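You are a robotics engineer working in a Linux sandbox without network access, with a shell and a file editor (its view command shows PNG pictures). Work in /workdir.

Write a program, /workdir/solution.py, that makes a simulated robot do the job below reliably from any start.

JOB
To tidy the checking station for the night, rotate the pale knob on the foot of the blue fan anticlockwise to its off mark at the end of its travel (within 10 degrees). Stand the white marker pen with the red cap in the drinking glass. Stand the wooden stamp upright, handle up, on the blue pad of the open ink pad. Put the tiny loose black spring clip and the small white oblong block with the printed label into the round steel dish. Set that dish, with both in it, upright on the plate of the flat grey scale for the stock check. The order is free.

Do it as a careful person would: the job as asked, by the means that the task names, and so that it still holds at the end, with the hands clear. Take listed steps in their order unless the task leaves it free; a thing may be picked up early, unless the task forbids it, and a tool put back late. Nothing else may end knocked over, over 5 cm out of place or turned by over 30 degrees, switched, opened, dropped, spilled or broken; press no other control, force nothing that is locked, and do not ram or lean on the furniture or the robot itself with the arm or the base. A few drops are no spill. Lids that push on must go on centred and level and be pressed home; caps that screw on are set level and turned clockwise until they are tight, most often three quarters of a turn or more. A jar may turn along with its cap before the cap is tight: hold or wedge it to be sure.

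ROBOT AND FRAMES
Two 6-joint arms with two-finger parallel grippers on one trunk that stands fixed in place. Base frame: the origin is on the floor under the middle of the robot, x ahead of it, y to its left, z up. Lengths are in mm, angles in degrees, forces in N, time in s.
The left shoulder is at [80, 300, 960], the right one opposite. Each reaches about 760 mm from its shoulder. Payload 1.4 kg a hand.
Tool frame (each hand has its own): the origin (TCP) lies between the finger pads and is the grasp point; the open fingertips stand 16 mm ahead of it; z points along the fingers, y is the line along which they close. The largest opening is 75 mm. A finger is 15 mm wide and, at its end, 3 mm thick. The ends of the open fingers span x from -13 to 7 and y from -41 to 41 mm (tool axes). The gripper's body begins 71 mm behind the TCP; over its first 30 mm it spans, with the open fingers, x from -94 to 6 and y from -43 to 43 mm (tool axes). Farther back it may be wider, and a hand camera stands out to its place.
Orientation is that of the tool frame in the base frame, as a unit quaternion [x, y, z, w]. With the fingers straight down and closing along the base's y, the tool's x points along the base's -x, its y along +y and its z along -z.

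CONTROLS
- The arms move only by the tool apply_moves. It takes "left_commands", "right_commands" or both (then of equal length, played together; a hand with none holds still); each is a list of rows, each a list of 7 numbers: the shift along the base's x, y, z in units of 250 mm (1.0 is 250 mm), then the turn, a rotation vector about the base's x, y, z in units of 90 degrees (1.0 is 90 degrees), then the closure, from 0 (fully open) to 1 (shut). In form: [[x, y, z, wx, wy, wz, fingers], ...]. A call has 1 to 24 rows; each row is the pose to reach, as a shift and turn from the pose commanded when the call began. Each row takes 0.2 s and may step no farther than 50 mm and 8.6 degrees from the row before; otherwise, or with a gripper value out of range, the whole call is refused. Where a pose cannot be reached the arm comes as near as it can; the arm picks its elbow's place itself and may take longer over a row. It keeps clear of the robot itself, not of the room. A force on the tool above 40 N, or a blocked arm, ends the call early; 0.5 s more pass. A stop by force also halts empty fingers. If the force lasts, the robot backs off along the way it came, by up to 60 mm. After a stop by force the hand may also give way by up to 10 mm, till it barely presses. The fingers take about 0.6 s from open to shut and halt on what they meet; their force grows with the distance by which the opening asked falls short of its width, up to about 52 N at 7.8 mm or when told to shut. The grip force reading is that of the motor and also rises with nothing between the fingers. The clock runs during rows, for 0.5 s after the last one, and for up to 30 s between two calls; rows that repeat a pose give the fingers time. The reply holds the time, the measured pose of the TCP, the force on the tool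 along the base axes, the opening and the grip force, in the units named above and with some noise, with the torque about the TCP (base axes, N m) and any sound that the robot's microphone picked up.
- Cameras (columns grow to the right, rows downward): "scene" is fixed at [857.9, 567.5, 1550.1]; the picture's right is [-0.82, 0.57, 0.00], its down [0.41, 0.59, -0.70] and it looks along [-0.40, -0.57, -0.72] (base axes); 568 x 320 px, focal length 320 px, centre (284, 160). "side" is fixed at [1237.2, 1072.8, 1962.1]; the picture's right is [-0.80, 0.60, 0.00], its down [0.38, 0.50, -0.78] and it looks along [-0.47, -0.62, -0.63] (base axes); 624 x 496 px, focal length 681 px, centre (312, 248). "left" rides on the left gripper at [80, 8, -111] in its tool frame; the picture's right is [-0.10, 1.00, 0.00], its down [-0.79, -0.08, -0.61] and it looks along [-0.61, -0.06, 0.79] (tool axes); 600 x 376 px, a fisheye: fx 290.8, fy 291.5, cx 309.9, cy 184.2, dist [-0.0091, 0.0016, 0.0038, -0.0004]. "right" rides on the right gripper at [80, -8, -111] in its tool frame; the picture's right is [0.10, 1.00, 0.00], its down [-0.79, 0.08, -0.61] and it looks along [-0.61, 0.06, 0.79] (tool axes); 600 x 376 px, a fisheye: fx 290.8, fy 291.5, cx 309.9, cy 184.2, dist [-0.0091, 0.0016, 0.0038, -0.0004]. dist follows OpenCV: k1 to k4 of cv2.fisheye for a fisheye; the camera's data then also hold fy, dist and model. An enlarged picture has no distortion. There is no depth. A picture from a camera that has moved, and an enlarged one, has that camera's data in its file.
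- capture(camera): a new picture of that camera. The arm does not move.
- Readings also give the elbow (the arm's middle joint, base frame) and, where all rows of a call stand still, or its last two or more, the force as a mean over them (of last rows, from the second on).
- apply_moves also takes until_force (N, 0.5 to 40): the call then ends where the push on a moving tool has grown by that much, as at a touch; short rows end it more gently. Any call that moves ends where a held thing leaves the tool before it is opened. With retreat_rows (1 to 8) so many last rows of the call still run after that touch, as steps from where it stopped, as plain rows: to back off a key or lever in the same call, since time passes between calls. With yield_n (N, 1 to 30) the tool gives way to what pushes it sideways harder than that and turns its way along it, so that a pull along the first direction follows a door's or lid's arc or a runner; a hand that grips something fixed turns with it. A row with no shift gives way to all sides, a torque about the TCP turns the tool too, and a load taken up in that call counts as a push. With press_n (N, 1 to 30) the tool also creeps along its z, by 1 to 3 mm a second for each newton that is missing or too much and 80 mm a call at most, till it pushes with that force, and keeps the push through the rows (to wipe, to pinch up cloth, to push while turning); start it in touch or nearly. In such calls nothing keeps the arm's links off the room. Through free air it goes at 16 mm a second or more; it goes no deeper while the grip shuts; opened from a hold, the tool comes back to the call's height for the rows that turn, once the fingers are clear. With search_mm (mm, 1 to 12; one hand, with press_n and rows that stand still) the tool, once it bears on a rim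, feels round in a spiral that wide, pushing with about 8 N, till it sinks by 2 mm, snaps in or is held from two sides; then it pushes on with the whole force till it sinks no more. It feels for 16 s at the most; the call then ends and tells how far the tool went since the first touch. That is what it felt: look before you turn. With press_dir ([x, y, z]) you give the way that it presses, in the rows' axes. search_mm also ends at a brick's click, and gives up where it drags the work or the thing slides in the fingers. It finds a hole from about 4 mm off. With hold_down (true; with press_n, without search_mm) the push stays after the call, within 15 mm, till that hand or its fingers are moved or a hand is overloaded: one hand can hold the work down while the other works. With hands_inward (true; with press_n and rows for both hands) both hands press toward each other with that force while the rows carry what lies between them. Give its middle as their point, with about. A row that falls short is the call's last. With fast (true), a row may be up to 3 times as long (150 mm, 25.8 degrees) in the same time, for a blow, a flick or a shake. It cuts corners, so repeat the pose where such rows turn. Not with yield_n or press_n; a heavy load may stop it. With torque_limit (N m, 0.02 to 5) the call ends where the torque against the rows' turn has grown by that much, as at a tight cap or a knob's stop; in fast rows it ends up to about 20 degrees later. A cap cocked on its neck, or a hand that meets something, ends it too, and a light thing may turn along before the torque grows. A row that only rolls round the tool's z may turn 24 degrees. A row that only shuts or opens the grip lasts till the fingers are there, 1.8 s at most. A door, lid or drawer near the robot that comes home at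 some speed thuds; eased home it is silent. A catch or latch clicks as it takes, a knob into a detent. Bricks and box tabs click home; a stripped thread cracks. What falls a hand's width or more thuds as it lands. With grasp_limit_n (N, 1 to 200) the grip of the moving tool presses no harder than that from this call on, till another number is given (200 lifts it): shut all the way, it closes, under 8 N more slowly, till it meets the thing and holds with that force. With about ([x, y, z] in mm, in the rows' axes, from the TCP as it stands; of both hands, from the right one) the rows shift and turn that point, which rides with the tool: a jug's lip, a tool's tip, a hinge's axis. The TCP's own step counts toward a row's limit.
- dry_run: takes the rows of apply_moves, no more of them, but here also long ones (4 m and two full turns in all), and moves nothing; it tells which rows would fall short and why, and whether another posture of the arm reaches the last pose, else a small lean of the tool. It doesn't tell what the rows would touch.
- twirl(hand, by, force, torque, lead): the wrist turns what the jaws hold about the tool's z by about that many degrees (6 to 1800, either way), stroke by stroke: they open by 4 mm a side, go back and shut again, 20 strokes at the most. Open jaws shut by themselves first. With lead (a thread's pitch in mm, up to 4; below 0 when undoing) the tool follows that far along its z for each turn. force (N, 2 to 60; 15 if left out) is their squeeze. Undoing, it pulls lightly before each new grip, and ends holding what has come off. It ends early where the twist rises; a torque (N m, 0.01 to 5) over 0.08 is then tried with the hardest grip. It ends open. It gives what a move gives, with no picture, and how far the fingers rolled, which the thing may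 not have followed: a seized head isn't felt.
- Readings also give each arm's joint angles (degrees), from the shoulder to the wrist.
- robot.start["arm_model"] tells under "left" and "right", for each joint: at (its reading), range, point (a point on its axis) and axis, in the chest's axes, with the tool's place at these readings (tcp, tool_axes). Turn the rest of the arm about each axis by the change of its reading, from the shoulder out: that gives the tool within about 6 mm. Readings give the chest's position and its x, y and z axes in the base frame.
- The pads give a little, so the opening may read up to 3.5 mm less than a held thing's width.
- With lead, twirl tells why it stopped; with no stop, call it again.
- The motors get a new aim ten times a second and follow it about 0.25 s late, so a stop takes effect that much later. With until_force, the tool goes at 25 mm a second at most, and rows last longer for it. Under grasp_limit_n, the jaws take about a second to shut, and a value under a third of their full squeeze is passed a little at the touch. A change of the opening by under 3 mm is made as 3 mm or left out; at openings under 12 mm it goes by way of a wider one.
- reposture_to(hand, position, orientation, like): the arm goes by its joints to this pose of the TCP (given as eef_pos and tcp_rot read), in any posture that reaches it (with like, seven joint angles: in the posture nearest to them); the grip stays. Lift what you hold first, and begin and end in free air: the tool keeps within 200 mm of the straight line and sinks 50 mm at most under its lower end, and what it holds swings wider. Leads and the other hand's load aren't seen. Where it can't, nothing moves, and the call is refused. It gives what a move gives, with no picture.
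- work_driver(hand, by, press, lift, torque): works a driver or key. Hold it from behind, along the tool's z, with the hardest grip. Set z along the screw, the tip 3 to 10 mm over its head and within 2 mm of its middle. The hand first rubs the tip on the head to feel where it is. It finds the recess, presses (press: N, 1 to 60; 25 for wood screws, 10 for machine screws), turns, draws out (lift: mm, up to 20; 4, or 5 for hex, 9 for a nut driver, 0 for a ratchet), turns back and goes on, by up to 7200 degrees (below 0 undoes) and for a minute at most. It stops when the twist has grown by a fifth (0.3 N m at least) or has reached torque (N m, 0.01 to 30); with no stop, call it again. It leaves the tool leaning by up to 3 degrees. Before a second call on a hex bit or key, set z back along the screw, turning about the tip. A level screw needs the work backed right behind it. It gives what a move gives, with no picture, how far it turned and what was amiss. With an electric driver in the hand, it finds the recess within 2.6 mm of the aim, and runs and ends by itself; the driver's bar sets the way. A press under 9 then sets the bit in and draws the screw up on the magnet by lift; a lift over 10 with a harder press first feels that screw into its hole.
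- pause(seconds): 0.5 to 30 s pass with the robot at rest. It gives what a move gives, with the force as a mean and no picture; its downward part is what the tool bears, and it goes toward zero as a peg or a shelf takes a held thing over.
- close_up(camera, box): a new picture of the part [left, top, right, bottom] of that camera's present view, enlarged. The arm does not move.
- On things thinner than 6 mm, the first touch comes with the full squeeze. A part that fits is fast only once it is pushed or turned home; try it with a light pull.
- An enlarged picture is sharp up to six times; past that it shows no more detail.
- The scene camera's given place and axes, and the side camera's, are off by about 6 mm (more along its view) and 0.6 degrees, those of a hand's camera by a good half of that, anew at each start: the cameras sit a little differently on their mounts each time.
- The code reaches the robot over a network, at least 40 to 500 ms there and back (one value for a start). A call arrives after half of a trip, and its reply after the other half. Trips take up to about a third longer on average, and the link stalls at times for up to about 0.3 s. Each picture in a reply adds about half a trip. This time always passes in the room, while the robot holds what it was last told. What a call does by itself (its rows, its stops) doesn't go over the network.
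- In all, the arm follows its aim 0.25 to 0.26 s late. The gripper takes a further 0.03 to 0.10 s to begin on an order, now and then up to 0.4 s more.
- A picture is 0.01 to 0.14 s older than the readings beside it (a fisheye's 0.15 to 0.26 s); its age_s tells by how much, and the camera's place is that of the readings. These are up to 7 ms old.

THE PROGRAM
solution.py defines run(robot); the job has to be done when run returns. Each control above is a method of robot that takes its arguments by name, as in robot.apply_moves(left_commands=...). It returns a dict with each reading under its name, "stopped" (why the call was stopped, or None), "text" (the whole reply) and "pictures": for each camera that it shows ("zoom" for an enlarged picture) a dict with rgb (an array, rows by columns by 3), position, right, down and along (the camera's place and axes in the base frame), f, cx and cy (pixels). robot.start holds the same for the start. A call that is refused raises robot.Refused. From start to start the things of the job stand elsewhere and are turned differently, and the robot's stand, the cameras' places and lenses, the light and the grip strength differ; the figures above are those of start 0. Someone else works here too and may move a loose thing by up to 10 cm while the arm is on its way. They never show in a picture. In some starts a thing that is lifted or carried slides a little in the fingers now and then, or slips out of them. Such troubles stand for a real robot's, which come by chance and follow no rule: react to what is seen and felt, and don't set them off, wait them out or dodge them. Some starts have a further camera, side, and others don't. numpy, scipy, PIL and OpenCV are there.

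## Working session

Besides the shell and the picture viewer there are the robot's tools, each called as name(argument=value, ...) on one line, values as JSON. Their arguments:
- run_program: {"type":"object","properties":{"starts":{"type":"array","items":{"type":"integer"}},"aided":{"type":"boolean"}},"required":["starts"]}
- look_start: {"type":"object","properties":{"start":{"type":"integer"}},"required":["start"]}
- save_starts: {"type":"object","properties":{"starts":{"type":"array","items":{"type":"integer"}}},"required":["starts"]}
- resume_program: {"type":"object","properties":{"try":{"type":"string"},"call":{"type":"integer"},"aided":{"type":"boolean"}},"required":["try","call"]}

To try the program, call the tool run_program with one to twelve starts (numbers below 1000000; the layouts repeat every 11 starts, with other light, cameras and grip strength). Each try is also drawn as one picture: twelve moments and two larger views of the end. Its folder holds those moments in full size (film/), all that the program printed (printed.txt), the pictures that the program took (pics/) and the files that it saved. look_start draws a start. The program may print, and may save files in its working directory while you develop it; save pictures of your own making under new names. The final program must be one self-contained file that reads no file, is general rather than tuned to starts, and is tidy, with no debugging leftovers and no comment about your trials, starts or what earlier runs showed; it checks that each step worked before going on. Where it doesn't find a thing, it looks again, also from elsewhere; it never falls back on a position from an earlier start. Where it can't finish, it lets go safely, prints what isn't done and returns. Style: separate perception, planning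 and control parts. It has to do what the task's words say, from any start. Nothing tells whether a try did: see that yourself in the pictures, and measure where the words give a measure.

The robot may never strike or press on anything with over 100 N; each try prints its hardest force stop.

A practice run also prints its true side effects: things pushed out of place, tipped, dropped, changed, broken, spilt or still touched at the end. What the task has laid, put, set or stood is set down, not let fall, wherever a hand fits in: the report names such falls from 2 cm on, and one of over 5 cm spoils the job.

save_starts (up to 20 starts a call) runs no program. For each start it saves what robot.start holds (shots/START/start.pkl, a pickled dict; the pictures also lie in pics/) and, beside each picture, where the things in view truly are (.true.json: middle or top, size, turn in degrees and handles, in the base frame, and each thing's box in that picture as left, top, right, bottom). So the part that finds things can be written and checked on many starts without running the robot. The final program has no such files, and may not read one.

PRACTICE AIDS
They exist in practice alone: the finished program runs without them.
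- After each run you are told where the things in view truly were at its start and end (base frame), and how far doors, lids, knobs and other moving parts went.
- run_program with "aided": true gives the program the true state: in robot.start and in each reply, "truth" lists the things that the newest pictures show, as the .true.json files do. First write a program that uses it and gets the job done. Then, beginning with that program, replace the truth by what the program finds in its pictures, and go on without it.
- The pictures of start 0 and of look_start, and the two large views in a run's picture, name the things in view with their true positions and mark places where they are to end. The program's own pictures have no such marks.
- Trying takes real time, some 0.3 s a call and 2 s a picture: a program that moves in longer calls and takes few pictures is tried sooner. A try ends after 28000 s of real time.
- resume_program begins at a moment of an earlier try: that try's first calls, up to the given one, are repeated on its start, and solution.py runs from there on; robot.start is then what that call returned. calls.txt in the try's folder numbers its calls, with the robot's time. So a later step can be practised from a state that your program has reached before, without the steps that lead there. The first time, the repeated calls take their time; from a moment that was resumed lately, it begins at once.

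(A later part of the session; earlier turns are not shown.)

```bash
cd /workdir && cat src/d_planning.py
```

```text
# ======================================================================================================
# Planning
# ======================================================================================================

def strain(value, least, enough):
    """A cost that is 0 from enough on, 1 at the least that will do, and endless below that."""
    return np.where(value < least, np.inf, np.clip((enough - value) / (enough - least), 0, 1) ** 2)


def bearing(hand, points):
    """The direction in which points lie from an arm's base."""
    return np.arctan2(*np.moveaxis(points - hand.chain.points[0], -1, 0)[1::-1])


class Obstacles:
    """Tells how near an arm comes to the things on the bench."""

    FAR = 105.0

    def __init__(self, things, clutter):
        self.things, self.clutter = list(things), clutter

    def without(self, kind):
        return Obstacles([thing for thing in self.things if thing.kind is not kind], self.clutter)

    def distance(self, points):
        nearest = np.minimum(self.clutter.distance(points), self.FAR)
        for thing in self.things:
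            box = apply(thing.pose, thing.kind.box)
            close = np.all((points > box.min(0) - self.FAR) & (points < box.max(0) + self.FAR), -1)
            nearest[close] = np.minimum(nearest[close], thing.distance(points[close]))
        return nearest

    def gaps(self, hand, joints, opening, load=None, floor=None):
        """The gap left by an arm's body, and that left by its fingers and their load, which may come down on a floor."""
        centres, radii = hand.body.bulk(joints)
        body = np.min(np.minimum(self.distance(centres), centres[..., 2] - BENCH) - radii, -1)
        points = np.vstack([finger_points(opening), apply(load.pose, load.kind.skin) if load else np.empty((0, 3))])
        points = apply(hand.chain.forward(joints), points)
        if floor is not None:
            points[..., 2] = np.maximum(points[..., 2], floor + 12)
        return body, np.minimum(self.distance(points), points[..., 2] - BENCH).min(-1)

    def cost(self, hand, poses, opening, load=None, floor=None):
        """How awkward each straight way is; poses holds a row of tool poses for each way."""
        joints, room = hand.solve(poses)
        cost = 2 * strain(room.min(-1), 0.5 * DEG, 12 * DEG)
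        fine = np.isfinite(cost)
        if fine.any():
            body, fingers = self.gaps(hand, joints[fine], opening, load, floor)
            cost[fine] += 4 * strain(body.min(-1), 4, 25) + 4 * strain(fingers.min(-1), 1.5, 10)
        return cost


def ways_in(poses, approaches):
    """For each tool pose, a few poses on the straight way to it from an offset."""
    return moved(poses[:, None], np.array([0, 0.25, 0.55, 1])[:, None] * approaches[:, None])


def lowest_finger(poses, opening):
    return apply(poses, finger_points(opening, -20))[..., 2].min(-1)


# ---- Looking ------------------------------------------------------------------------------------------

def plan_look(hand, thing, obstacles, taken=()):
    """A tool pose from which the hand's camera sees a thing from near and above, and not as from the places taken."""
    target, size = thing.middle, min(thing.kind.radius, 110)
    yaws, pitches, rolls, aims, ranges = combinations(
        bearing(hand, target) + degrees(-60, 60, 20), degrees(-20, 70, 10), degrees(-90, 90, 30), degrees(20, 28, 8),
        90 + (60 + 1.5 * size) * np.array([1, 1.25, 1.6]))
    poses = tool_axes(yaws, pitches, rolls)
    rays = np.einsum("nab,nb->na", poses[:, :3, :3], np.c_[-np.sin(aims), 0 * aims, np.cos(aims)])
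    eyes = target - ranges[:, None] * rays
    poses[:, :3, 3] = eyes - poses[:, :3, :3] @ hand.lens[:3, 3]
    joints, room = hand.solve(poses)
    cost = (3 * strain(room, 3 * DEG, 18 * DEG) + 4 * strain(-rays[:, 2], 0.3, 0.95) + ranges / 250 + 0.2 * np.abs(rolls)
            + 0.1 * np.abs(joints - hand.joints).sum(-1))
    for place in taken:
        cost += 2 * ramp(rays @ unit(target - place), 0.82, 1)
    best = np.argsort(cost)[:300]
    best = best[np.isfinite(cost[best])]
    if not len(best):
        return None
    sight = np.linspace(target + (size + 5) * -rays[best], eyes[best], 14, axis=1)
    cost = (cost[best] + 3 * strain(np.minimum(*obstacles.gaps(hand, joints[best], FULL_OPENING)), 18, 40)
            + 3 * ramp(obstacles.without(GLASS).without(thing.kind).distance(sight).min(-1), 12, 0))
    return poses[best[cost.argmin()]] if cost.min() < np.inf else None


# ---- Picking up and setting down ----------------------------------------------------------------------

@dataclass
class Handling:
    """How a kind of thing is held. Pinches are rows of a point, a closing axis and a width, in its own frame.

    The margin is the room beside each open finger. Tilts and skews are how far the fingers may be out of square with
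    the thing, which they then turn as they shut. The sag is how far its weight turns it in the pads.
    """

    pinches: list
    margin: float
    force: float
    weight: float
    tilts: np.ndarray = (0.0,)
    skews: np.ndarray = (0.0,)
    keep_level: bool = False
    sag: float = 0.0


def rim_pinch(angle):
    outward = heading(angle)
    return np.r_[70.5 * outward + 31 * Z, unit(outward - 0.25 * Z), 3]


HANDLING = {
    BLOCK: Handling([np.r_[0, 0, 11, Y, 36], np.r_[0, 0, 11, Z, 22]], 11, 35, 0.5, degrees(-24, 24, 4),
                    degrees(-14, 14, 14)),
    CLIP: Handling([np.r_[-1, -1, 7, Y, 4], np.r_[-3, -1, 7, Z, 12]], 11, 30, 0.0, degrees(-24, 24, 4),
                   degrees(-45, 45, 15)),
    PEN: Handling([np.r_[end, 0, 9, 0, np.cos(angle), np.sin(angle), 17.5]
                   for end in (-40, 40) for angle in degrees(0, 170, 10)], 11, 35, 0.2, skews=degrees(-20, 20, 20)),
    STAMP: Handling([np.r_[STAMP_BALL * Z - 2 * Z, heading(angle), 31] for angle in degrees(0, 170, 10)], 12, 35, 0.4,
                    degrees(-16, 16, 8), keep_level=True),
    DISH: Handling([rim_pinch(angle) for angle in degrees(0, 350, 10)], 12, 200, 2.9, degrees(-5, 5, 5),
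                   keep_level=True, sag=6 * DEG)}
PAD_SPOT = np.array([-3.0, 0, 4])
RELEASE_PLAY = 16.0


@dataclass
class Grasp:
    """A way to take a thing from its origin. The load is the thing as it then sits in the tool's frame."""

    pose: np.ndarray
    approach: np.ndarray
    width: float
    opening: float
    origin: np.ndarray
    load: Thing
    cost: float


@dataclass
class Release:
    pose: np.ndarray
    approach: np.ndarray
    cost: float


def pinch_poses(thing, pinch, floor, opening):
    """Tool poses for a pinch, how the thing would sit in the shut fingers for each, and how poor that hold is."""
    handling = HANDLING[thing.kind]
    point, axis, width = apply(thing.pose, pinch[None, :3])[0], thing.pose[:3, :3] @ pinch[3:6], pinch[6]
    down = unit(axis[2] * axis - Z)
    frame = np.eye(4)
    frame[:3, :3] = np.transpose([np.cross(axis, down), axis, down])
    flips, skews, leans, tilts = combinations((0, np.pi), handling.skews, degrees(-70, 70, 5), handling.tilts)
    poses = frame @ turn(Z, flips + skews) @ turn(Y, leans) @ turn(X, tilts)
    poses[:, :3, 3] = point - poses[:, :3, :3] @ PAD_SPOT
    poses[:, 2, 3] += np.maximum(floor + 1.5 - lowest_finger(poses, opening), 0)
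    spots = apply(inverse(poses), point[None])[:, 0]
    loads = inverse(poses) @ thing.pose
    if thing.kind is not STAMP:
        loads = pivoted(loads, spots, np.cos(flips)[:, None] * np.cross(axis @ poses[:, :3, :3], Y))
    tipping = unit(np.cross(Z, thing.middle - point)) @ poses[:, :3, :3]
    loads = pivoted(moved(loads, -spots * Y), spots, handling.sag * tipping)
    bite = 16 - spots[:, 2] - width / 2 * np.abs(np.tan(tilts)) * (thing.kind is BLOCK)
    edge = np.minimum(FINGER_EDGE - spots[:, 0], spots[:, 0] + 23 - spots[:, 2])
    hold = 2 * strain(bite, 1, 9) + 2 * strain(edge, 1.5, 7) + strain(-poses[:, 2, 2], 0.25, 0.8) + 0.3 * leans ** 2
    return poses, loads, hold + (tilts / (20 * DEG)) ** 2 + np.abs(skews) / (15 * DEG)


def plan_grasps(hand, thing, obstacles):
    """The ways for a hand to take a thing, the best first."""
    handling, grasps = HANDLING[thing.kind], []
    floor = apply(thing.pose, thing.kind.vertices)[:, 2].min()
    for pinch in handling.pinches:
        if abs(thing.pose[2, :3] @ pinch[3:6]) < 0.55:
            opening = pinch[6] + 2 * handling.margin
            poses, loads, own = pinch_poses(thing, pinch, floor, opening)
            fine = np.isfinite(own) & (hand.solve(poses)[1] > 0)
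            for slant, extra in ((0.6, 0), (1.2, 0.1), (0, 0.2)) if fine.any() else ():
                approaches = 60 * unit((1 - slant) * Z - slant * poses[fine, :3, 2])
                costs = own[fine] + extra + obstacles.cost(hand, ways_in(poses[fine], approaches), opening, None, floor)
                for pose, approach, load, cost in zip(poses[fine], approaches, loads[fine], costs):
                    if cost < np.inf:
                        grasps.append(Grasp(pose, approach, pinch[6], opening, thing.pose, Thing(thing.kind, load), cost))
    return sorted(grasps, key=lambda grasp: grasp.cost)


def goals(grasp, home):
    """Poses in which a held thing would be rightly placed, a cost for each, and how high to come in from."""
    load, foot = grasp.load, home.place
    if load.kind is PEN:
        leans, ways, spins = combinations(degrees(0, 16, 8), degrees(0, 315, 45), degrees(0, 345, 15))
        gripped_end = np.sign(inverse(load.pose)[0, 3])
        feet = foot + (GLASS_FLOOR + 9 * np.sin(leans))[:, None] * Z - 55 * np.tan(leans)[:, None] * heading(ways)
        poses = shift(feet) @ turn(Z, ways) @ turn(Y, leans) @ turn(Z, spins - ways) @ pen_on_end(gripped_end)
        wanted = (leans > 0) | (ways == 0)
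        return poses[wanted], (2 * leans + 0.3 * (gripped_end < 0))[wanted], 100.0
    if load.kind is STAMP:
        halves, skews = combinations((-np.pi / 2, np.pi / 2), degrees(-30, 30, 5))
        return home.pose @ shift(PAD_CENTRE) @ turn(Z, halves + skews), (skews / (20 * DEG)) ** 2, 25.0
    if load.kind is DISH:
        poses = home.pose @ shift(PAN_CENTRE) @ turn(Z, degrees(0, 355, 5))
        return poses, np.zeros(len(poses)), 16.0
    small = load.kind is CLIP
    offsets = np.vstack([np.zeros(3), circle(20, 0, 8), circle(40, 0, 12 if small else 0)])
    rest = max((load.kind.rest(tumble) for tumble in (np.eye(4), *load.kind.tumbled)),
               key=lambda pose: pose[2, :3] @ (grasp.pose @ load.pose)[2, :3])
    tips = degrees(-36, 36, 12) if small else degrees(-10, 10, 10)
    yaws, spots, nods, rolls = combinations(degrees(0, 340, 20), np.arange(len(offsets)), tips, degrees(-12, 12, 12))
    poses = turn(Z, yaws) @ turn(Y, nods) @ turn(X, rolls) @ rest
    sunk = apply(poses, load.kind.vertices)[..., 2].min(-1, keepdims=True)
    costs = (1 if small else 4) * np.hypot(nods, rolls) + (40 - np.linalg.norm(offsets, axis=-1)[spots]) / 100
    return moved(poses, foot + (DISH_FLOOR - sunk) * Z + offsets[spots]), costs, 50.0


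def plan_release(hand, grasp, home, obstacles, earlier=None):
    """The best way to set down what a grasp holds, near an earlier plan if need be; None if there is none."""
    load = grasp.load
    targets, own, height = goals(grasp, home)
    poses = targets @ inverse(load.pose)
    floor = apply(targets[0], load.kind.vertices)[:, 2].min()
    opening = grasp.width + RELEASE_PLAY
    own = own + strain(lowest_finger(poses, opening) - floor, -4, 1)
    if HANDLING[load.kind].keep_level:
        own += 0.2 * np.abs(hand.solve(poses)[0] - hand.solve(grasp.pose)[0])[:, 5] ** 2
    if earlier:
        own += np.minimum(pose_gap(poses, earlier.pose) / 50, 1.5)
    approaches = np.tile(height * Z, (len(poses), 1))
    obstacles = obstacles.without(load.kind)
    best = np.argsort(own + 2 * strain(hand.solve(poses)[1], 0.5 * DEG, 12 * DEG))[:900]
    best = best[np.argsort(own[best] + obstacles.cost(hand, poses[best, None], opening, load, floor))[:40]]
    costs = own[best] + obstacles.cost(hand, ways_in(poses[best], approaches[best]), opening, load, floor)
    index = best[costs.argmin()]
    return Release(poses[index], approaches[index], costs.min()) if costs.min() < np.inf else None


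def plan_transfer(hand, thing, home, obstacles):
    """The grasp that costs least together with its release, and that cost."""
    best, least, tried = None, np.inf, []
    for grasp in plan_grasps(hand, thing, obstacles):
        if grasp.cost >= least or len(tried) > 40:
            break
        if all(pose_gap(grasp.pose, other) > 21 for other in tried):
            tried.append(grasp.pose)
            release = plan_release(hand, grasp, home, obstacles)
            if release and grasp.cost + release.cost < least:
                best, least = grasp, grasp.cost + release.cost
    return best, least


def clip_goes_first(hands, workplace):
    """Whether the clip is easier to bring to the dish where that stands now than once it is on the scale."""
    def cost(dish):
        obstacles = Obstacles([dish, *workplace.others(DISH)], workplace.clutter)
        return min(plan_transfer(hand, workplace.things[CLIP], dish, obstacles)[1] for hand in hands)

    if workplace.missing & {CLIP, DISH, SCALE} or workplace.is_placed(DISH):
        return False
    return cost(workplace.things[DISH]) < cost(Thing(DISH, workplace.things[SCALE].pose @ shift(PAN_CENTRE)))


# ---- The knob -----------------------------------------------------------------------------------------

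@dataclass
class Stroke:
    """The flat end of the shut fingers, lying on its side, pushes the knob's ridge round by its near end.

    Angles are the way that this end points. The fan's cage leaves no room for the gripper to take hold of the knob.
    """

    axis: np.ndarray
    start: float
    end: float
    axes: np.ndarray

    TIP = np.array([-6.5, 0, 16])
    SPOT = np.array([8, -RIDGE[1], RIDGE[2] - 4])

    def pose(self, angle):
        """The tool's pose when it touches the ridge at some angle."""
        tip = self.axis + turn(Z, angle)[:3, :3] @ self.SPOT
        return shift(tip - self.axes[..., :3, :3] @ self.TIP) @ self.axes

    def angle(self, pose):
        """The angle that the ridge must have come to, with the tool at a pose."""
        tip = apply(pose, self.TIP[None])[0] - self.axis
        angle = np.arctan2(tip[1], tip[0]) + np.arcsin(min(-self.SPOT[1] / np.hypot(*tip[:2]), 1))
        return self.end + wrap(angle - self.end)

    def push(self, angle):
        """The direction to push in: along the fingers at first, and square to the ridge once that is past them."""
        fingers = np.arctan2(self.axes[1, 2], self.axes[0, 2])
        return heading(fingers + max(wrap(angle + np.pi / 2 - fingers), 0)) - 0.15 * Z

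    def drawn_back(self, pose, distance):
        return moved(pose, -distance * unit(self.axes[..., :3, 2] - 0.1 * Z))

    def standby(self):
        return self.drawn_back(self.pose(self.start), 35)


def plan_stroke(hand, knob, setting, obstacles):
    """The best way for a hand to push the knob anticlockwise by its setting, and its cost."""
    ahead = bearing(hand, knob.place)
    start = ahead - np.pi / 2 - setting / 2
    start += wrap(yaw_of(knob.pose) - start, np.pi)
    yaws, pitches, rolls = combinations(ahead + degrees(-40, 40, 4), degrees(42, 78, 3), degrees(-100, -80, 10))
    ways = Stroke(knob.place, start, start + setting, tool_axes(yaws, pitches, rolls))
    poses = np.stack([ways.standby(), *(ways.pose(start + share * (setting + 12 * DEG)) for share in (0, 0.5, 1))], 1)
    costs = (obstacles.cost(hand, poses, 0.0, None, knob.place[2] + RIDGE[2]) + 2 * (rolls + np.pi / 2) ** 2
             + 8 * wrap(yaws - ways.end - 58 * DEG) ** 2 + (yaws - ahead) ** 2 + 3 * (pitches - 69 * DEG) ** 2)
    return Stroke(knob.place, start, ways.end, ways.axes[costs.argmin()]), costs.min()


# ---- Routes -------------------------------------------------------------------------------------------

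def rest_pose(hand):
    """Where a hand waits, out of the way of the other hand and of the cameras."""
    outward = np.sign(hand.chain.points[0, 1])
    return shift([230, outward * 430, 1000]) @ tool_axes(outward * 35 * DEG, 20 * DEG)


def swing(hand, start, end, level):
    """Joint angles from one tool pose to another, and the room along them. A level swing keeps the tool's lean."""
    (first, last), rooms = hand.solve(np.array([start, end]))
    shares = np.linspace(0, 1, 4 + int(np.abs(last - first).max() / (3 * DEG)))
    if not level:
        return first + shares[:, None] * (last - first), rooms[1:]
    base = hand.chain.points[0]
    about_base = shift(base) @ turn(Z, shares * (bearing(hand, end[:3, 3]) - bearing(hand, start[:3, 3]))) @ shift(-base)
    return hand.solve(about_base @ between(start, inverse(about_base[-1]) @ end, shares))


def detours(hand, start, end):
    """Rows of poses to pass through between two poses, from the lowest and shortest on."""
    def over(pose, height, drawn_in):
        return moved(pose, max(height - pose[2, 3], 0) * Z - drawn_in * heading(bearing(hand, pose[:3, 3])))

    yield []
    low = min(start[2, 3], end[2, 3])
    for rise, drawn_in in itertools.product((15, 30, 50, 75, 105, 140, 190), (0, 50, 120)):
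        first, second = over(start, low + rise, drawn_in), over(end, low + rise, drawn_in)
        yield from ([first], [second], [first, second])
    for drawn_in in (0, 60, 130):
        yield [over(start, start[2, 3] + 40, drawn_in), rest_pose(hand), over(end, end[2, 3] + 40, drawn_in)]


def plan_route(hand, end, obstacles, opening, load=None):
    """Legs of joint angles that take the tool to a pose, well clear of everything."""
    start, level = hand.pose, bool(load) and HANDLING[load.kind].keep_level
    ends = hand.solve(np.array([start, end]))[0]
    at_ends = np.minimum(*obstacles.gaps(hand, ends, opening, load))
    for wanted in (14 if load else 25, 7):
        for stops in detours(hand, start, end):
            poses = [start, *stops, end]
            legs, rooms = zip(*(swing(hand, a, b, level) for a, b in zip(poses, poses[1:]) if not np.allclose(a, b) or len(poses) == 2))
            if np.concatenate(rooms).min() > -1 * DEG:
                path = np.vstack(legs)
                travel = np.linalg.norm(hand.chain.forward(path)[:, None, :3, 3] - [start[:3, 3], end[:3, 3]], axis=-1)
                needed = np.minimum(wanted, np.min(at_ends - 2 + 0.08 * travel, -1))
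                if np.all(np.minimum(*obstacles.gaps(hand, path, opening, load)) >= needed):
                    return legs
    raise Trouble(f"no free way for the {hand.side} arm")
```

```bash
cd /workdir && cat src/b_cameras.py
```

```text
# ======================================================================================================
# Perception: cameras and self-calibration
# ======================================================================================================

def camera_pose(picture):
    pose = shift(picture["position"])
    axes = np.transpose([picture["right"], picture["down"], picture["along"]])
    pose[:3, :3] = Rotation.from_matrix(axes).as_matrix()
    return pose


def blur(image, sigma):
    return cv2.GaussianBlur(image, (0, 0), sigma)


def sample(image, pixels):
    """An image's values at an array (rows x columns x 2) of pixel positions; 0 outside of it."""
    return cv2.remap(image, np.clip(pixels, -9e3, 9e3).astype(np.float32), None, cv2.INTER_LINEAR)


def fill_hull(image, pixels, value):
    cv2.fillConvexPoly(image, cv2.convexHull(np.clip(pixels, -3e3, 3e3).round().astype(np.int32)), value)


def square(size):
    return np.ones((size, size), np.uint8)


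def bench_wood(rgb):
    """Which pixels have the bench's brown."""
    red, green, blue = cv2.split(np.log(blur(rgb.astype(np.float32), 1.0) + 4))
    return (red - green > 0.13) & (red - green < 0.6) & (green - blue > 0.06) & (green - blue < 0.6) & (red > 3.5)


@dataclass
class Grid:
    """Square cells over a rectangle of the base frame's plan; rows run along x."""

    low: np.ndarray
    high: np.ndarray
    cell: float

    @property
    def shape(self):
        return tuple(np.ceil((self.high - self.low) / self.cell).astype(int))

    def places(self, cells):
        return self.low + self.cell * np.asarray(cells, float)

    def pixels(self, points):
        return ((points[..., :2] - self.low) / self.cell)[..., ::-1]


@dataclass(eq=False)
class Station:
    """A place from which pictures were taken: as read, and as best known."""

    read: np.ndarray
    pose: np.ndarray
    side: str = None
    joints: np.ndarray = None
    drift: np.ndarray = None


class Balance:
    """Takes a camera's brightness and colour cast out of its pictures, by the colour that it sees the bench in."""

    WOOD = np.array([0, 0.21, 0.2])

    def __init__(self):
        self.offset = np.zeros(3, np.float32)

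    def tints(self, rgb):
        """Log brightness over that of the wood, log red over green and log green over blue."""
        mix = np.array([[1 / 3, 1, 0], [1 / 3, -1, 1], [1 / 3, 0, -1]], np.float32)
        return np.log(rgb.astype(np.float32) + 4) @ mix - self.offset

    def learn(self, views):
        grid, wood = Grid(np.array([340.0, -300.0]), np.array([780.0, 450.0]), 5.0), []
        for view in views:
            pixels, coarseness = view.plan_pixels(grid, BENCH)
            seen = (sample(view.clear * bench_wood(view.rgb), pixels) > 0.99) & (coarseness < 4)
            wood.append(sample(view.rgb, pixels)[seen])
        self.offset += np.median(self.tints(np.vstack(wood)), 0) - self.WOOD


class View:
    """A picture, with its lens and the station that it was taken from."""

    def __init__(self, picture, station, balance):
        self.balance = balance
        self.rgb = np.ascontiguousarray(picture["rgb"][..., :3], np.uint8)
        self.station = station
        self.focal = np.array([picture["f"], picture.get("fy", picture["f"])])
        self.centre = np.array([picture["cx"], picture["cy"]]) - 0.5
        self.bend = np.array(picture["dist"]) if picture.get("model") == "fisheye" else None
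        self.size = np.array(self.rgb.shape[1::-1])
        self.clear = cv2.erode((self.rgb.max(-1) > 0).astype(np.float32), square(5), borderValue=0)

    @property
    def place(self):
        return self.station.pose[:3, 3]

    def tints(self, pixels, stride):
        """The balanced tints at pixel positions that lie about stride pixels apart."""
        return self.balance.tints(sample(blur(self.rgb, max(0.45 * stride, 0.6)), pixels))

    def shows(self, corners):
        """The share of a box, given by its corners, that is in plain view."""
        points = np.vstack([corners, (corners + corners.mean(0)) / 2])
        return sample(self.clear, self.project(points)[None]).mean()

    def stretch(self, angle):
        return 1 + angle ** 2 * np.polyval(self.bend[::-1], angle ** 2)

    def project(self, points):
        local = (points - self.place) @ self.station.pose[:3, :3]
        if self.bend is None:
            return local[..., :2] / np.maximum(local[..., 2:], 1.0) * self.focal + self.centre
        angle = np.minimum(np.arctan2(np.linalg.norm(local[..., :2], axis=-1, keepdims=True), local[..., 2:]), 2.0)
        return unit(local[..., :2]) * angle * self.stretch(angle) * self.focal + self.centre

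    def rays(self, pixels):
        """The directions, in the camera's own axes, that pixels look along."""
        flat = (pixels - self.centre) / self.focal
        if self.bend is None:
            return unit(np.concatenate([flat, np.ones_like(flat[..., :1])], -1))
        angle = radius = np.linalg.norm(flat, axis=-1, keepdims=True)
        for _ in range(5):
            angle = radius / self.stretch(angle)
        return np.concatenate([unit(flat) * np.sin(angle), np.cos(angle)], -1)

    def plan_pixels(self, grid, height):
        """Where the cells of a grid at some height lie in the picture, and how many mm a pixel spans there."""
        stride = 4
        rows, columns = grid.shape
        spans = [np.arange(-1, count // stride + 2) * stride + (stride - 1) / 2 for count in grid.shape]
        places = grid.places(np.stack(np.meshgrid(*spans, indexing="ij"), -1))
        points = np.dstack([places, np.full(places.shape[:2], height)])
        grain = np.sum((points - self.place) ** 2, -1) / max(self.place[2] - height, 1.0) / self.focal[0]
        coarse = np.dstack([self.project(points), grain]).astype(np.float32)
        fine = cv2.resize(coarse, None, fx=stride, fy=stride)[stride:stride + rows, stride:stride + columns]
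        return fine[..., :2], fine[..., 2]

    def hide_balls(self, centres, radii):
        distances = np.linalg.norm(centres - self.place, axis=-1)
        ahead = (centres - self.place) @ self.station.pose[:3, 2] > 0.3 * distances
        sizes = 1.15 * self.focal[0] * (radii + 4) / distances
        for pixel, size in zip(self.project(centres[ahead]), sizes[ahead]):
            cv2.circle(self.clear, tuple(int(p) for p in pixel), int(size) + 1, 0, -1)

    def hide_hulls(self, hulls, margin):
        """Marks convex bodies as standing in the way, with a margin in mm."""
        for hull in hulls:
            if np.min((hull - self.place) @ self.station.pose[:3, 2]) > 5:
                grown = hull[:, None] + apply(self.station.pose, circle(margin, 0, 8)) - self.place
                fill_hull(self.clear, self.project(grown.reshape(-1, 3)), 0)


class ArmErrors:
    """How an arm and its camera truly stand, against what the motors read.

    Each joint is off by a constant, gives under its load and has some play. The camera sits a little off its mount,
    and so does the arm's base.
    """

    USUAL = np.r_[np.radians([[0] * 6, [0, 0.03, 0.12, 0.15, 0.1, 0.12], [-0.12, 0, 0, 0, -0.06, 0]]).ravel(),
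                  np.zeros(9), np.radians([0, -0.9, 0])]
    SPREAD = np.r_[np.radians([[1.2, 0.6, 0.7, 2.5, 2.2, 3], [0.01, 0.03, 0.08, 0.15, 0.12, 0.1],
                               [0.03, 0.01, 0.01, 0.02, 0.04, 0.04]]).ravel(),
                   2.5, 2.5, 3, np.radians([0.35] * 3), 2, 2, 2, np.radians([0.3, 0.4, 0.1])]

    def __init__(self, nominal, lens):
        self.nominal, self.chain, self.lens = nominal, copy.copy(nominal), lens
        self.values = np.zeros(len(self.USUAL))
        self.change(self.USUAL)
        self.sightings = []

    def change(self, step):
        self.values += step
        foot = self.chain.points[0]
        self.chain.base = shift(foot + self.values[24:27]) @ twist(self.values[27:]) @ shift(-foot)

    def causes(self, joints, drift):
        return np.stack(np.broadcast_arrays(1.0, self.nominal.weight(joints), drift), -2)

    def deviation(self, joints, drift):
        """True minus read joint angles; drift is the way that each joint last moved."""
        return np.sum(self.values[:18].reshape(3, 6) * self.causes(joints, drift), -2)

    def mount(self):
        return self.lens @ shift(self.values[18:21]) @ twist(self.values[21:24])

    def camera(self, station):
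        """The camera's pose at a station, and how it changes with the values."""
        joints = station.joints + self.deviation(station.joints, station.drift)
        tool = self.chain.forward(joints) @ inverse(self.nominal.forward(station.joints)) @ station.read @ inverse(self.lens)
        pose = tool @ self.mount()
        by_joint = self.chain.jacobian(joints, pose[:3, 3])
        by_base = np.eye(6)
        by_base[:3, 3:] = np.cross(np.eye(3), pose[:3, 3] - self.chain.points[0]).T
        slopes = [by_joint * cause for cause in self.causes(station.joints, station.drift)]
        return pose, np.hstack(slopes + [np.kron(np.eye(2), pose[:3, :3]), by_base])

    def fingertip_misses(self):
        """How far (mm) each fingertip lies beside the ray that it was seen along, and the slopes of that."""
        for ray, tip in self.sightings:
            local = apply(inverse(self.mount()), tip[None])[0]
            across = np.eye(3) - np.outer(ray, ray)
            slopes = np.zeros((3, len(self.values)))
            slopes[:, 18:24] = np.c_[-across, across @ np.cross(np.eye(3), local)]
            yield across @ local, slopes


FINGERTIP = np.array([5.5, 1.5, 15.5])


def find_fingertips(views, lens, opening):
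    """The rays to both fingertips, from pictures of the same dark fingers over different backgrounds."""
    view, sightings = views[0], []
    brightest = blur(np.max([other.rgb.mean(-1) for other in views], 0).astype(np.float32), 1.0)
    to_base = view.station.pose @ inverse(lens)
    for side in (-1, 1):
        tip = (FINGERTIP + opening / 2 * Y) * (1, side, 1)
        around = np.array([(0, 0, 0), (-10, side * 2, -22), (9, 0, 9), (5, -12, 5), (5, 12, 5)])
        end, root, *outside = view.project(apply(to_base, tip + around))
        scale = view.focal[0] / np.linalg.norm(tip - lens[:3, 3])
        dark, *lights = sample(blur(brightest, 2.0), np.array([[root, *outside]]))[0]
        light = min(lights)
        labels = cv2.connectedComponents((brightest < (dark + light) / 2).astype(np.uint8))[1]
        column, row = np.clip(root.astype(int), 0, view.size - 1)
        pixels = np.argwhere((labels == labels[row, column]) & (labels > 0))[:, ::-1]
        pixels = pixels[np.linalg.norm(pixels - end, axis=-1) < 14 * scale]
        if light > 1.3 * dark and len(pixels):
            pixel = pixels[pixels[:, 1] <= pixels[:, 1].min() + 0.6 * scale].mean(0)
            if np.linalg.norm(pixel - end) < 10 * scale:
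                sightings.append((view.rays(pixel), tip))
    return sightings


class Calibration:
    """Finds the true poses of cameras and arms by laying all pictures of the bench's grain over each other."""

    GRID = Grid(np.array([220.0, -620.0]), np.array([940.0, 680.0]), 1.5)
    PATCH = 13
    FIXED_SPREAD = np.r_[20, 20, 10, np.radians([0.8, 0.8, 1.2])]
    HAND_SPREAD = np.r_[0.5, 0.5, 0.5, np.radians([0.08] * 3)]

    def __init__(self, errors):
        self.errors = errors
        self.stations = []
        self.grains = {}
        self.ties = {}

    def grain(self, view):
        """The wood's grain seen from above, where it is seen well, and the camera pose that this assumes."""
        wood = cv2.morphologyEx(bench_wood(view.rgb).astype(np.uint8), cv2.MORPH_CLOSE, square(3))
        pixels, coarseness = view.plan_pixels(self.GRID, BENCH)
        seen = (sample(cv2.erode(wood, square(5)) * view.clear, pixels) > 0.99) & (coarseness < 3.2)
        shade = np.log(view.rgb[..., :2].mean(-1, dtype=np.float32) + 10)
        if seen.any():
            shade = blur(shade, float(np.clip(0.6 / np.median(coarseness[seen]), 0.3, 3)))
        weight = seen.astype(np.float32)
        shade = sample(shade, pixels) * weight
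        fine, broad = (blur(shade, sigma) / (blur(weight, sigma) + 1e-6) for sigma in (0.8, 4))
        band = (fine - broad) * weight
        band = band / (np.sqrt(blur(band * band, 5)) + 0.004)
        return np.clip(band * 30, -127, 127).astype(np.int8), seen, view.station.pose.copy()

    def match(self, first, second, search):
        """Pairs of rays, one from each view, to the same spots of the bench."""
        (image, seen, pose), (other, other_seen, other_pose) = self.grains[first], self.grains[second]
        half, reach = self.PATCH, int(search / self.GRID.cell) + 1
        cover = cv2.blur((seen & other_seen).astype(np.float32), (2 * half + 1,) * 2)
        image, other = image.astype(np.float32), np.pad(other, reach).astype(np.float32)
        stride = 11 if (cover > 0.75).sum() < 25000 else 18
        found = []
        for i, j in np.argwhere(cover[half:-half:stride, half:-half:stride] > 0.75) * stride:
            window = other[i:i + 2 * (half + reach) + 1, j:j + 2 * (half + reach) + 1]
            fit = cv2.matchTemplate(window, image[i:i + 2 * half + 1, j:j + 2 * half + 1], cv2.TM_CCOEFF_NORMED)
            u, v = np.unravel_index(fit.argmax(), fit.shape)
            if fit[u, v] > 0.45 and 0 < min(u, v) and max(u, v) < 2 * reach:
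                du, dv = ((a - c) / (2 * (a - 2 * b + c) - 1e-9) for a, b, c in (fit[u - 1:u + 2, v], fit[u, v - 1:v + 2]))
                found.append([(i + half, j + half), (i + half + u + du - reach, j + half + v + dv - reach)])
        if len(found) < 7:
            return None
        here, there = (np.ascontiguousarray(self.GRID.places(cells)) for cells in np.swapaxes(found, 0, 1))
        warp, good = cv2.estimateAffine2D(here, there, ransacReprojThreshold=1.3 + search / 25)
        if warp is None or good.sum() < 7 or np.abs(warp[:, :2] - np.eye(2)).max() > 0.03 + search / 200:
            return None
        return [unit((np.insert(places[good[:, 0] > 0], 2, BENCH, 1) - at[:3, 3]) @ at[:3, :3])
                for places, at in ((here, pose), (there, other_pose))]

    def tie(self, view, search, most=6):
        """Ties a view to those others that share the most of the bench with it."""
        seen = self.grains[view][1][::4, ::4]
        shared = {other: np.sum(seen & grain[1][::4, ::4]) for other, grain in self.grains.items()
                  if other.station is not view.station}
        for other in sorted(shared, key=shared.get, reverse=True)[:most]:
            rays = self.match(view, other, search) if shared[other] > 120 else None
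            self.ties.pop((other, view), None)
            self.ties.pop((view, other), None)
            if rays:
                self.ties[view, other] = rays

    def add(self, views, searches):
        """Takes in new views, with one round of matching for each search radius."""
        for view in views:
            if view.station not in self.stations:
                self.stations.append(view.station)
        for search in searches:
            for view in views:
                self.grains[view] = self.grain(view)
            for view in views:
                self.tie(view, search)
            self.adjust(search)

    @staticmethod
    def bench_spots(station, rays):
        """Where rays meet the bench, and how those spots move with the camera."""
        rays = rays @ station.pose[:3, :3].T
        reach = rays * (BENCH - station.pose[2, 3]) / rays[:, 2:]
        by_shift = np.concatenate([np.tile(np.eye(2), (len(rays), 1, 1)), -rays[:, :2, None] / rays[:, 2:, None]], 2)
        return (station.pose[:3, 3] + reach)[:, :2], np.concatenate([by_shift, np.cross(reach[:, None], by_shift)], 2)

    def equations(self, tolerance):
        """Weighted residuals, each with its slopes and the unknowns (stations, then arms) that they belong to."""
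        count = len(ArmErrors.USUAL)
        at = {station: 6 * i + np.arange(6) for i, station in enumerate(self.stations)}
        at.update({side: 6 * len(self.stations) + count * i + np.arange(count) for i, side in enumerate(SIDES)})
        for views, rays in self.ties.items():
            (here, slope), (there, other_slope) = (self.bench_spots(v.station, r) for v, r in zip(views, rays))
            weight = 1 / np.sqrt(1 + np.sum((here - there) ** 2, -1, keepdims=True) / tolerance ** 2) / 0.9
            slopes = np.concatenate([slope, -other_slope], 2) * weight[..., None]
            yield ((here - there) * weight).ravel(), slopes.reshape(-1, 12), np.r_[at[views[0].station], at[views[1].station]]
        latest = {station.side: station for station in self.stations}
        for station in self.stations:
            if station.side:
                expected, slopes = self.errors[station.side].camera(station)
                spread = self.HAND_SPREAD * (0.3 if station is latest[station.side] else 1)
                slopes, unknowns = np.c_[np.eye(6), -slopes], np.r_[at[station], at[station.side]]
            else:
                expected, spread, slopes, unknowns = station.read, self.FIXED_SPREAD, np.eye(6), at[station]
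            miss = np.r_[station.pose[:3, 3] - expected[:3, 3], rotation_between(expected, station.pose)]
            spread = spread * np.sqrt(1 + np.sum((miss / spread) ** 2) / (5 + 10 * tolerance) ** 2)
            yield miss / spread, slopes / spread[:, None], unknowns
        for side, errors in self.errors.items():
            yield (errors.values - errors.USUAL) / errors.SPREAD, np.diag(1 / errors.SPREAD), at[side]
            for miss, slopes in errors.fingertip_misses():
                yield miss / 0.25, slopes / 0.25, at[side]

    def adjust(self, search):
        """Robust least squares over all stations and both arms' errors."""
        size = 6 * len(self.stations) + 2 * len(ArmErrors.USUAL)
        for tolerance in np.geomspace(search / 2, 0.5, 4 + int(search / 5)):
            normal, gradient = np.zeros((size, size)), np.zeros(size)
            for residuals, slopes, unknowns in self.equations(tolerance):
                normal[np.ix_(unknowns, unknowns)] += slopes.T @ slopes
                gradient[unknowns] += slopes.T @ residuals
            step = -np.linalg.solve(normal, gradient)
            for station, change in zip(self.stations, step.reshape(-1, 6)):
                station.pose = shift(station.pose[:3, 3] + change[:3]) @ twist(change[3:]) @ shift(-station.pose[:3, 3]) @ station.pose
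            for side, change in zip(SIDES, step[6 * len(self.stations):].reshape(2, -1)):
                self.errors[side].change(change)

    def support(self, station):
        """How many spots of the bench agree with a station's pose."""
        count = 0
        for views, rays in self.ties.items():
            if station in (views[0].station, views[1].station):
                here, there = (self.bench_spots(v.station, r)[0] for v, r in zip(views, rays))
                count += np.sum(np.linalg.norm(here - there, axis=-1) < 1.0)
        return count
```

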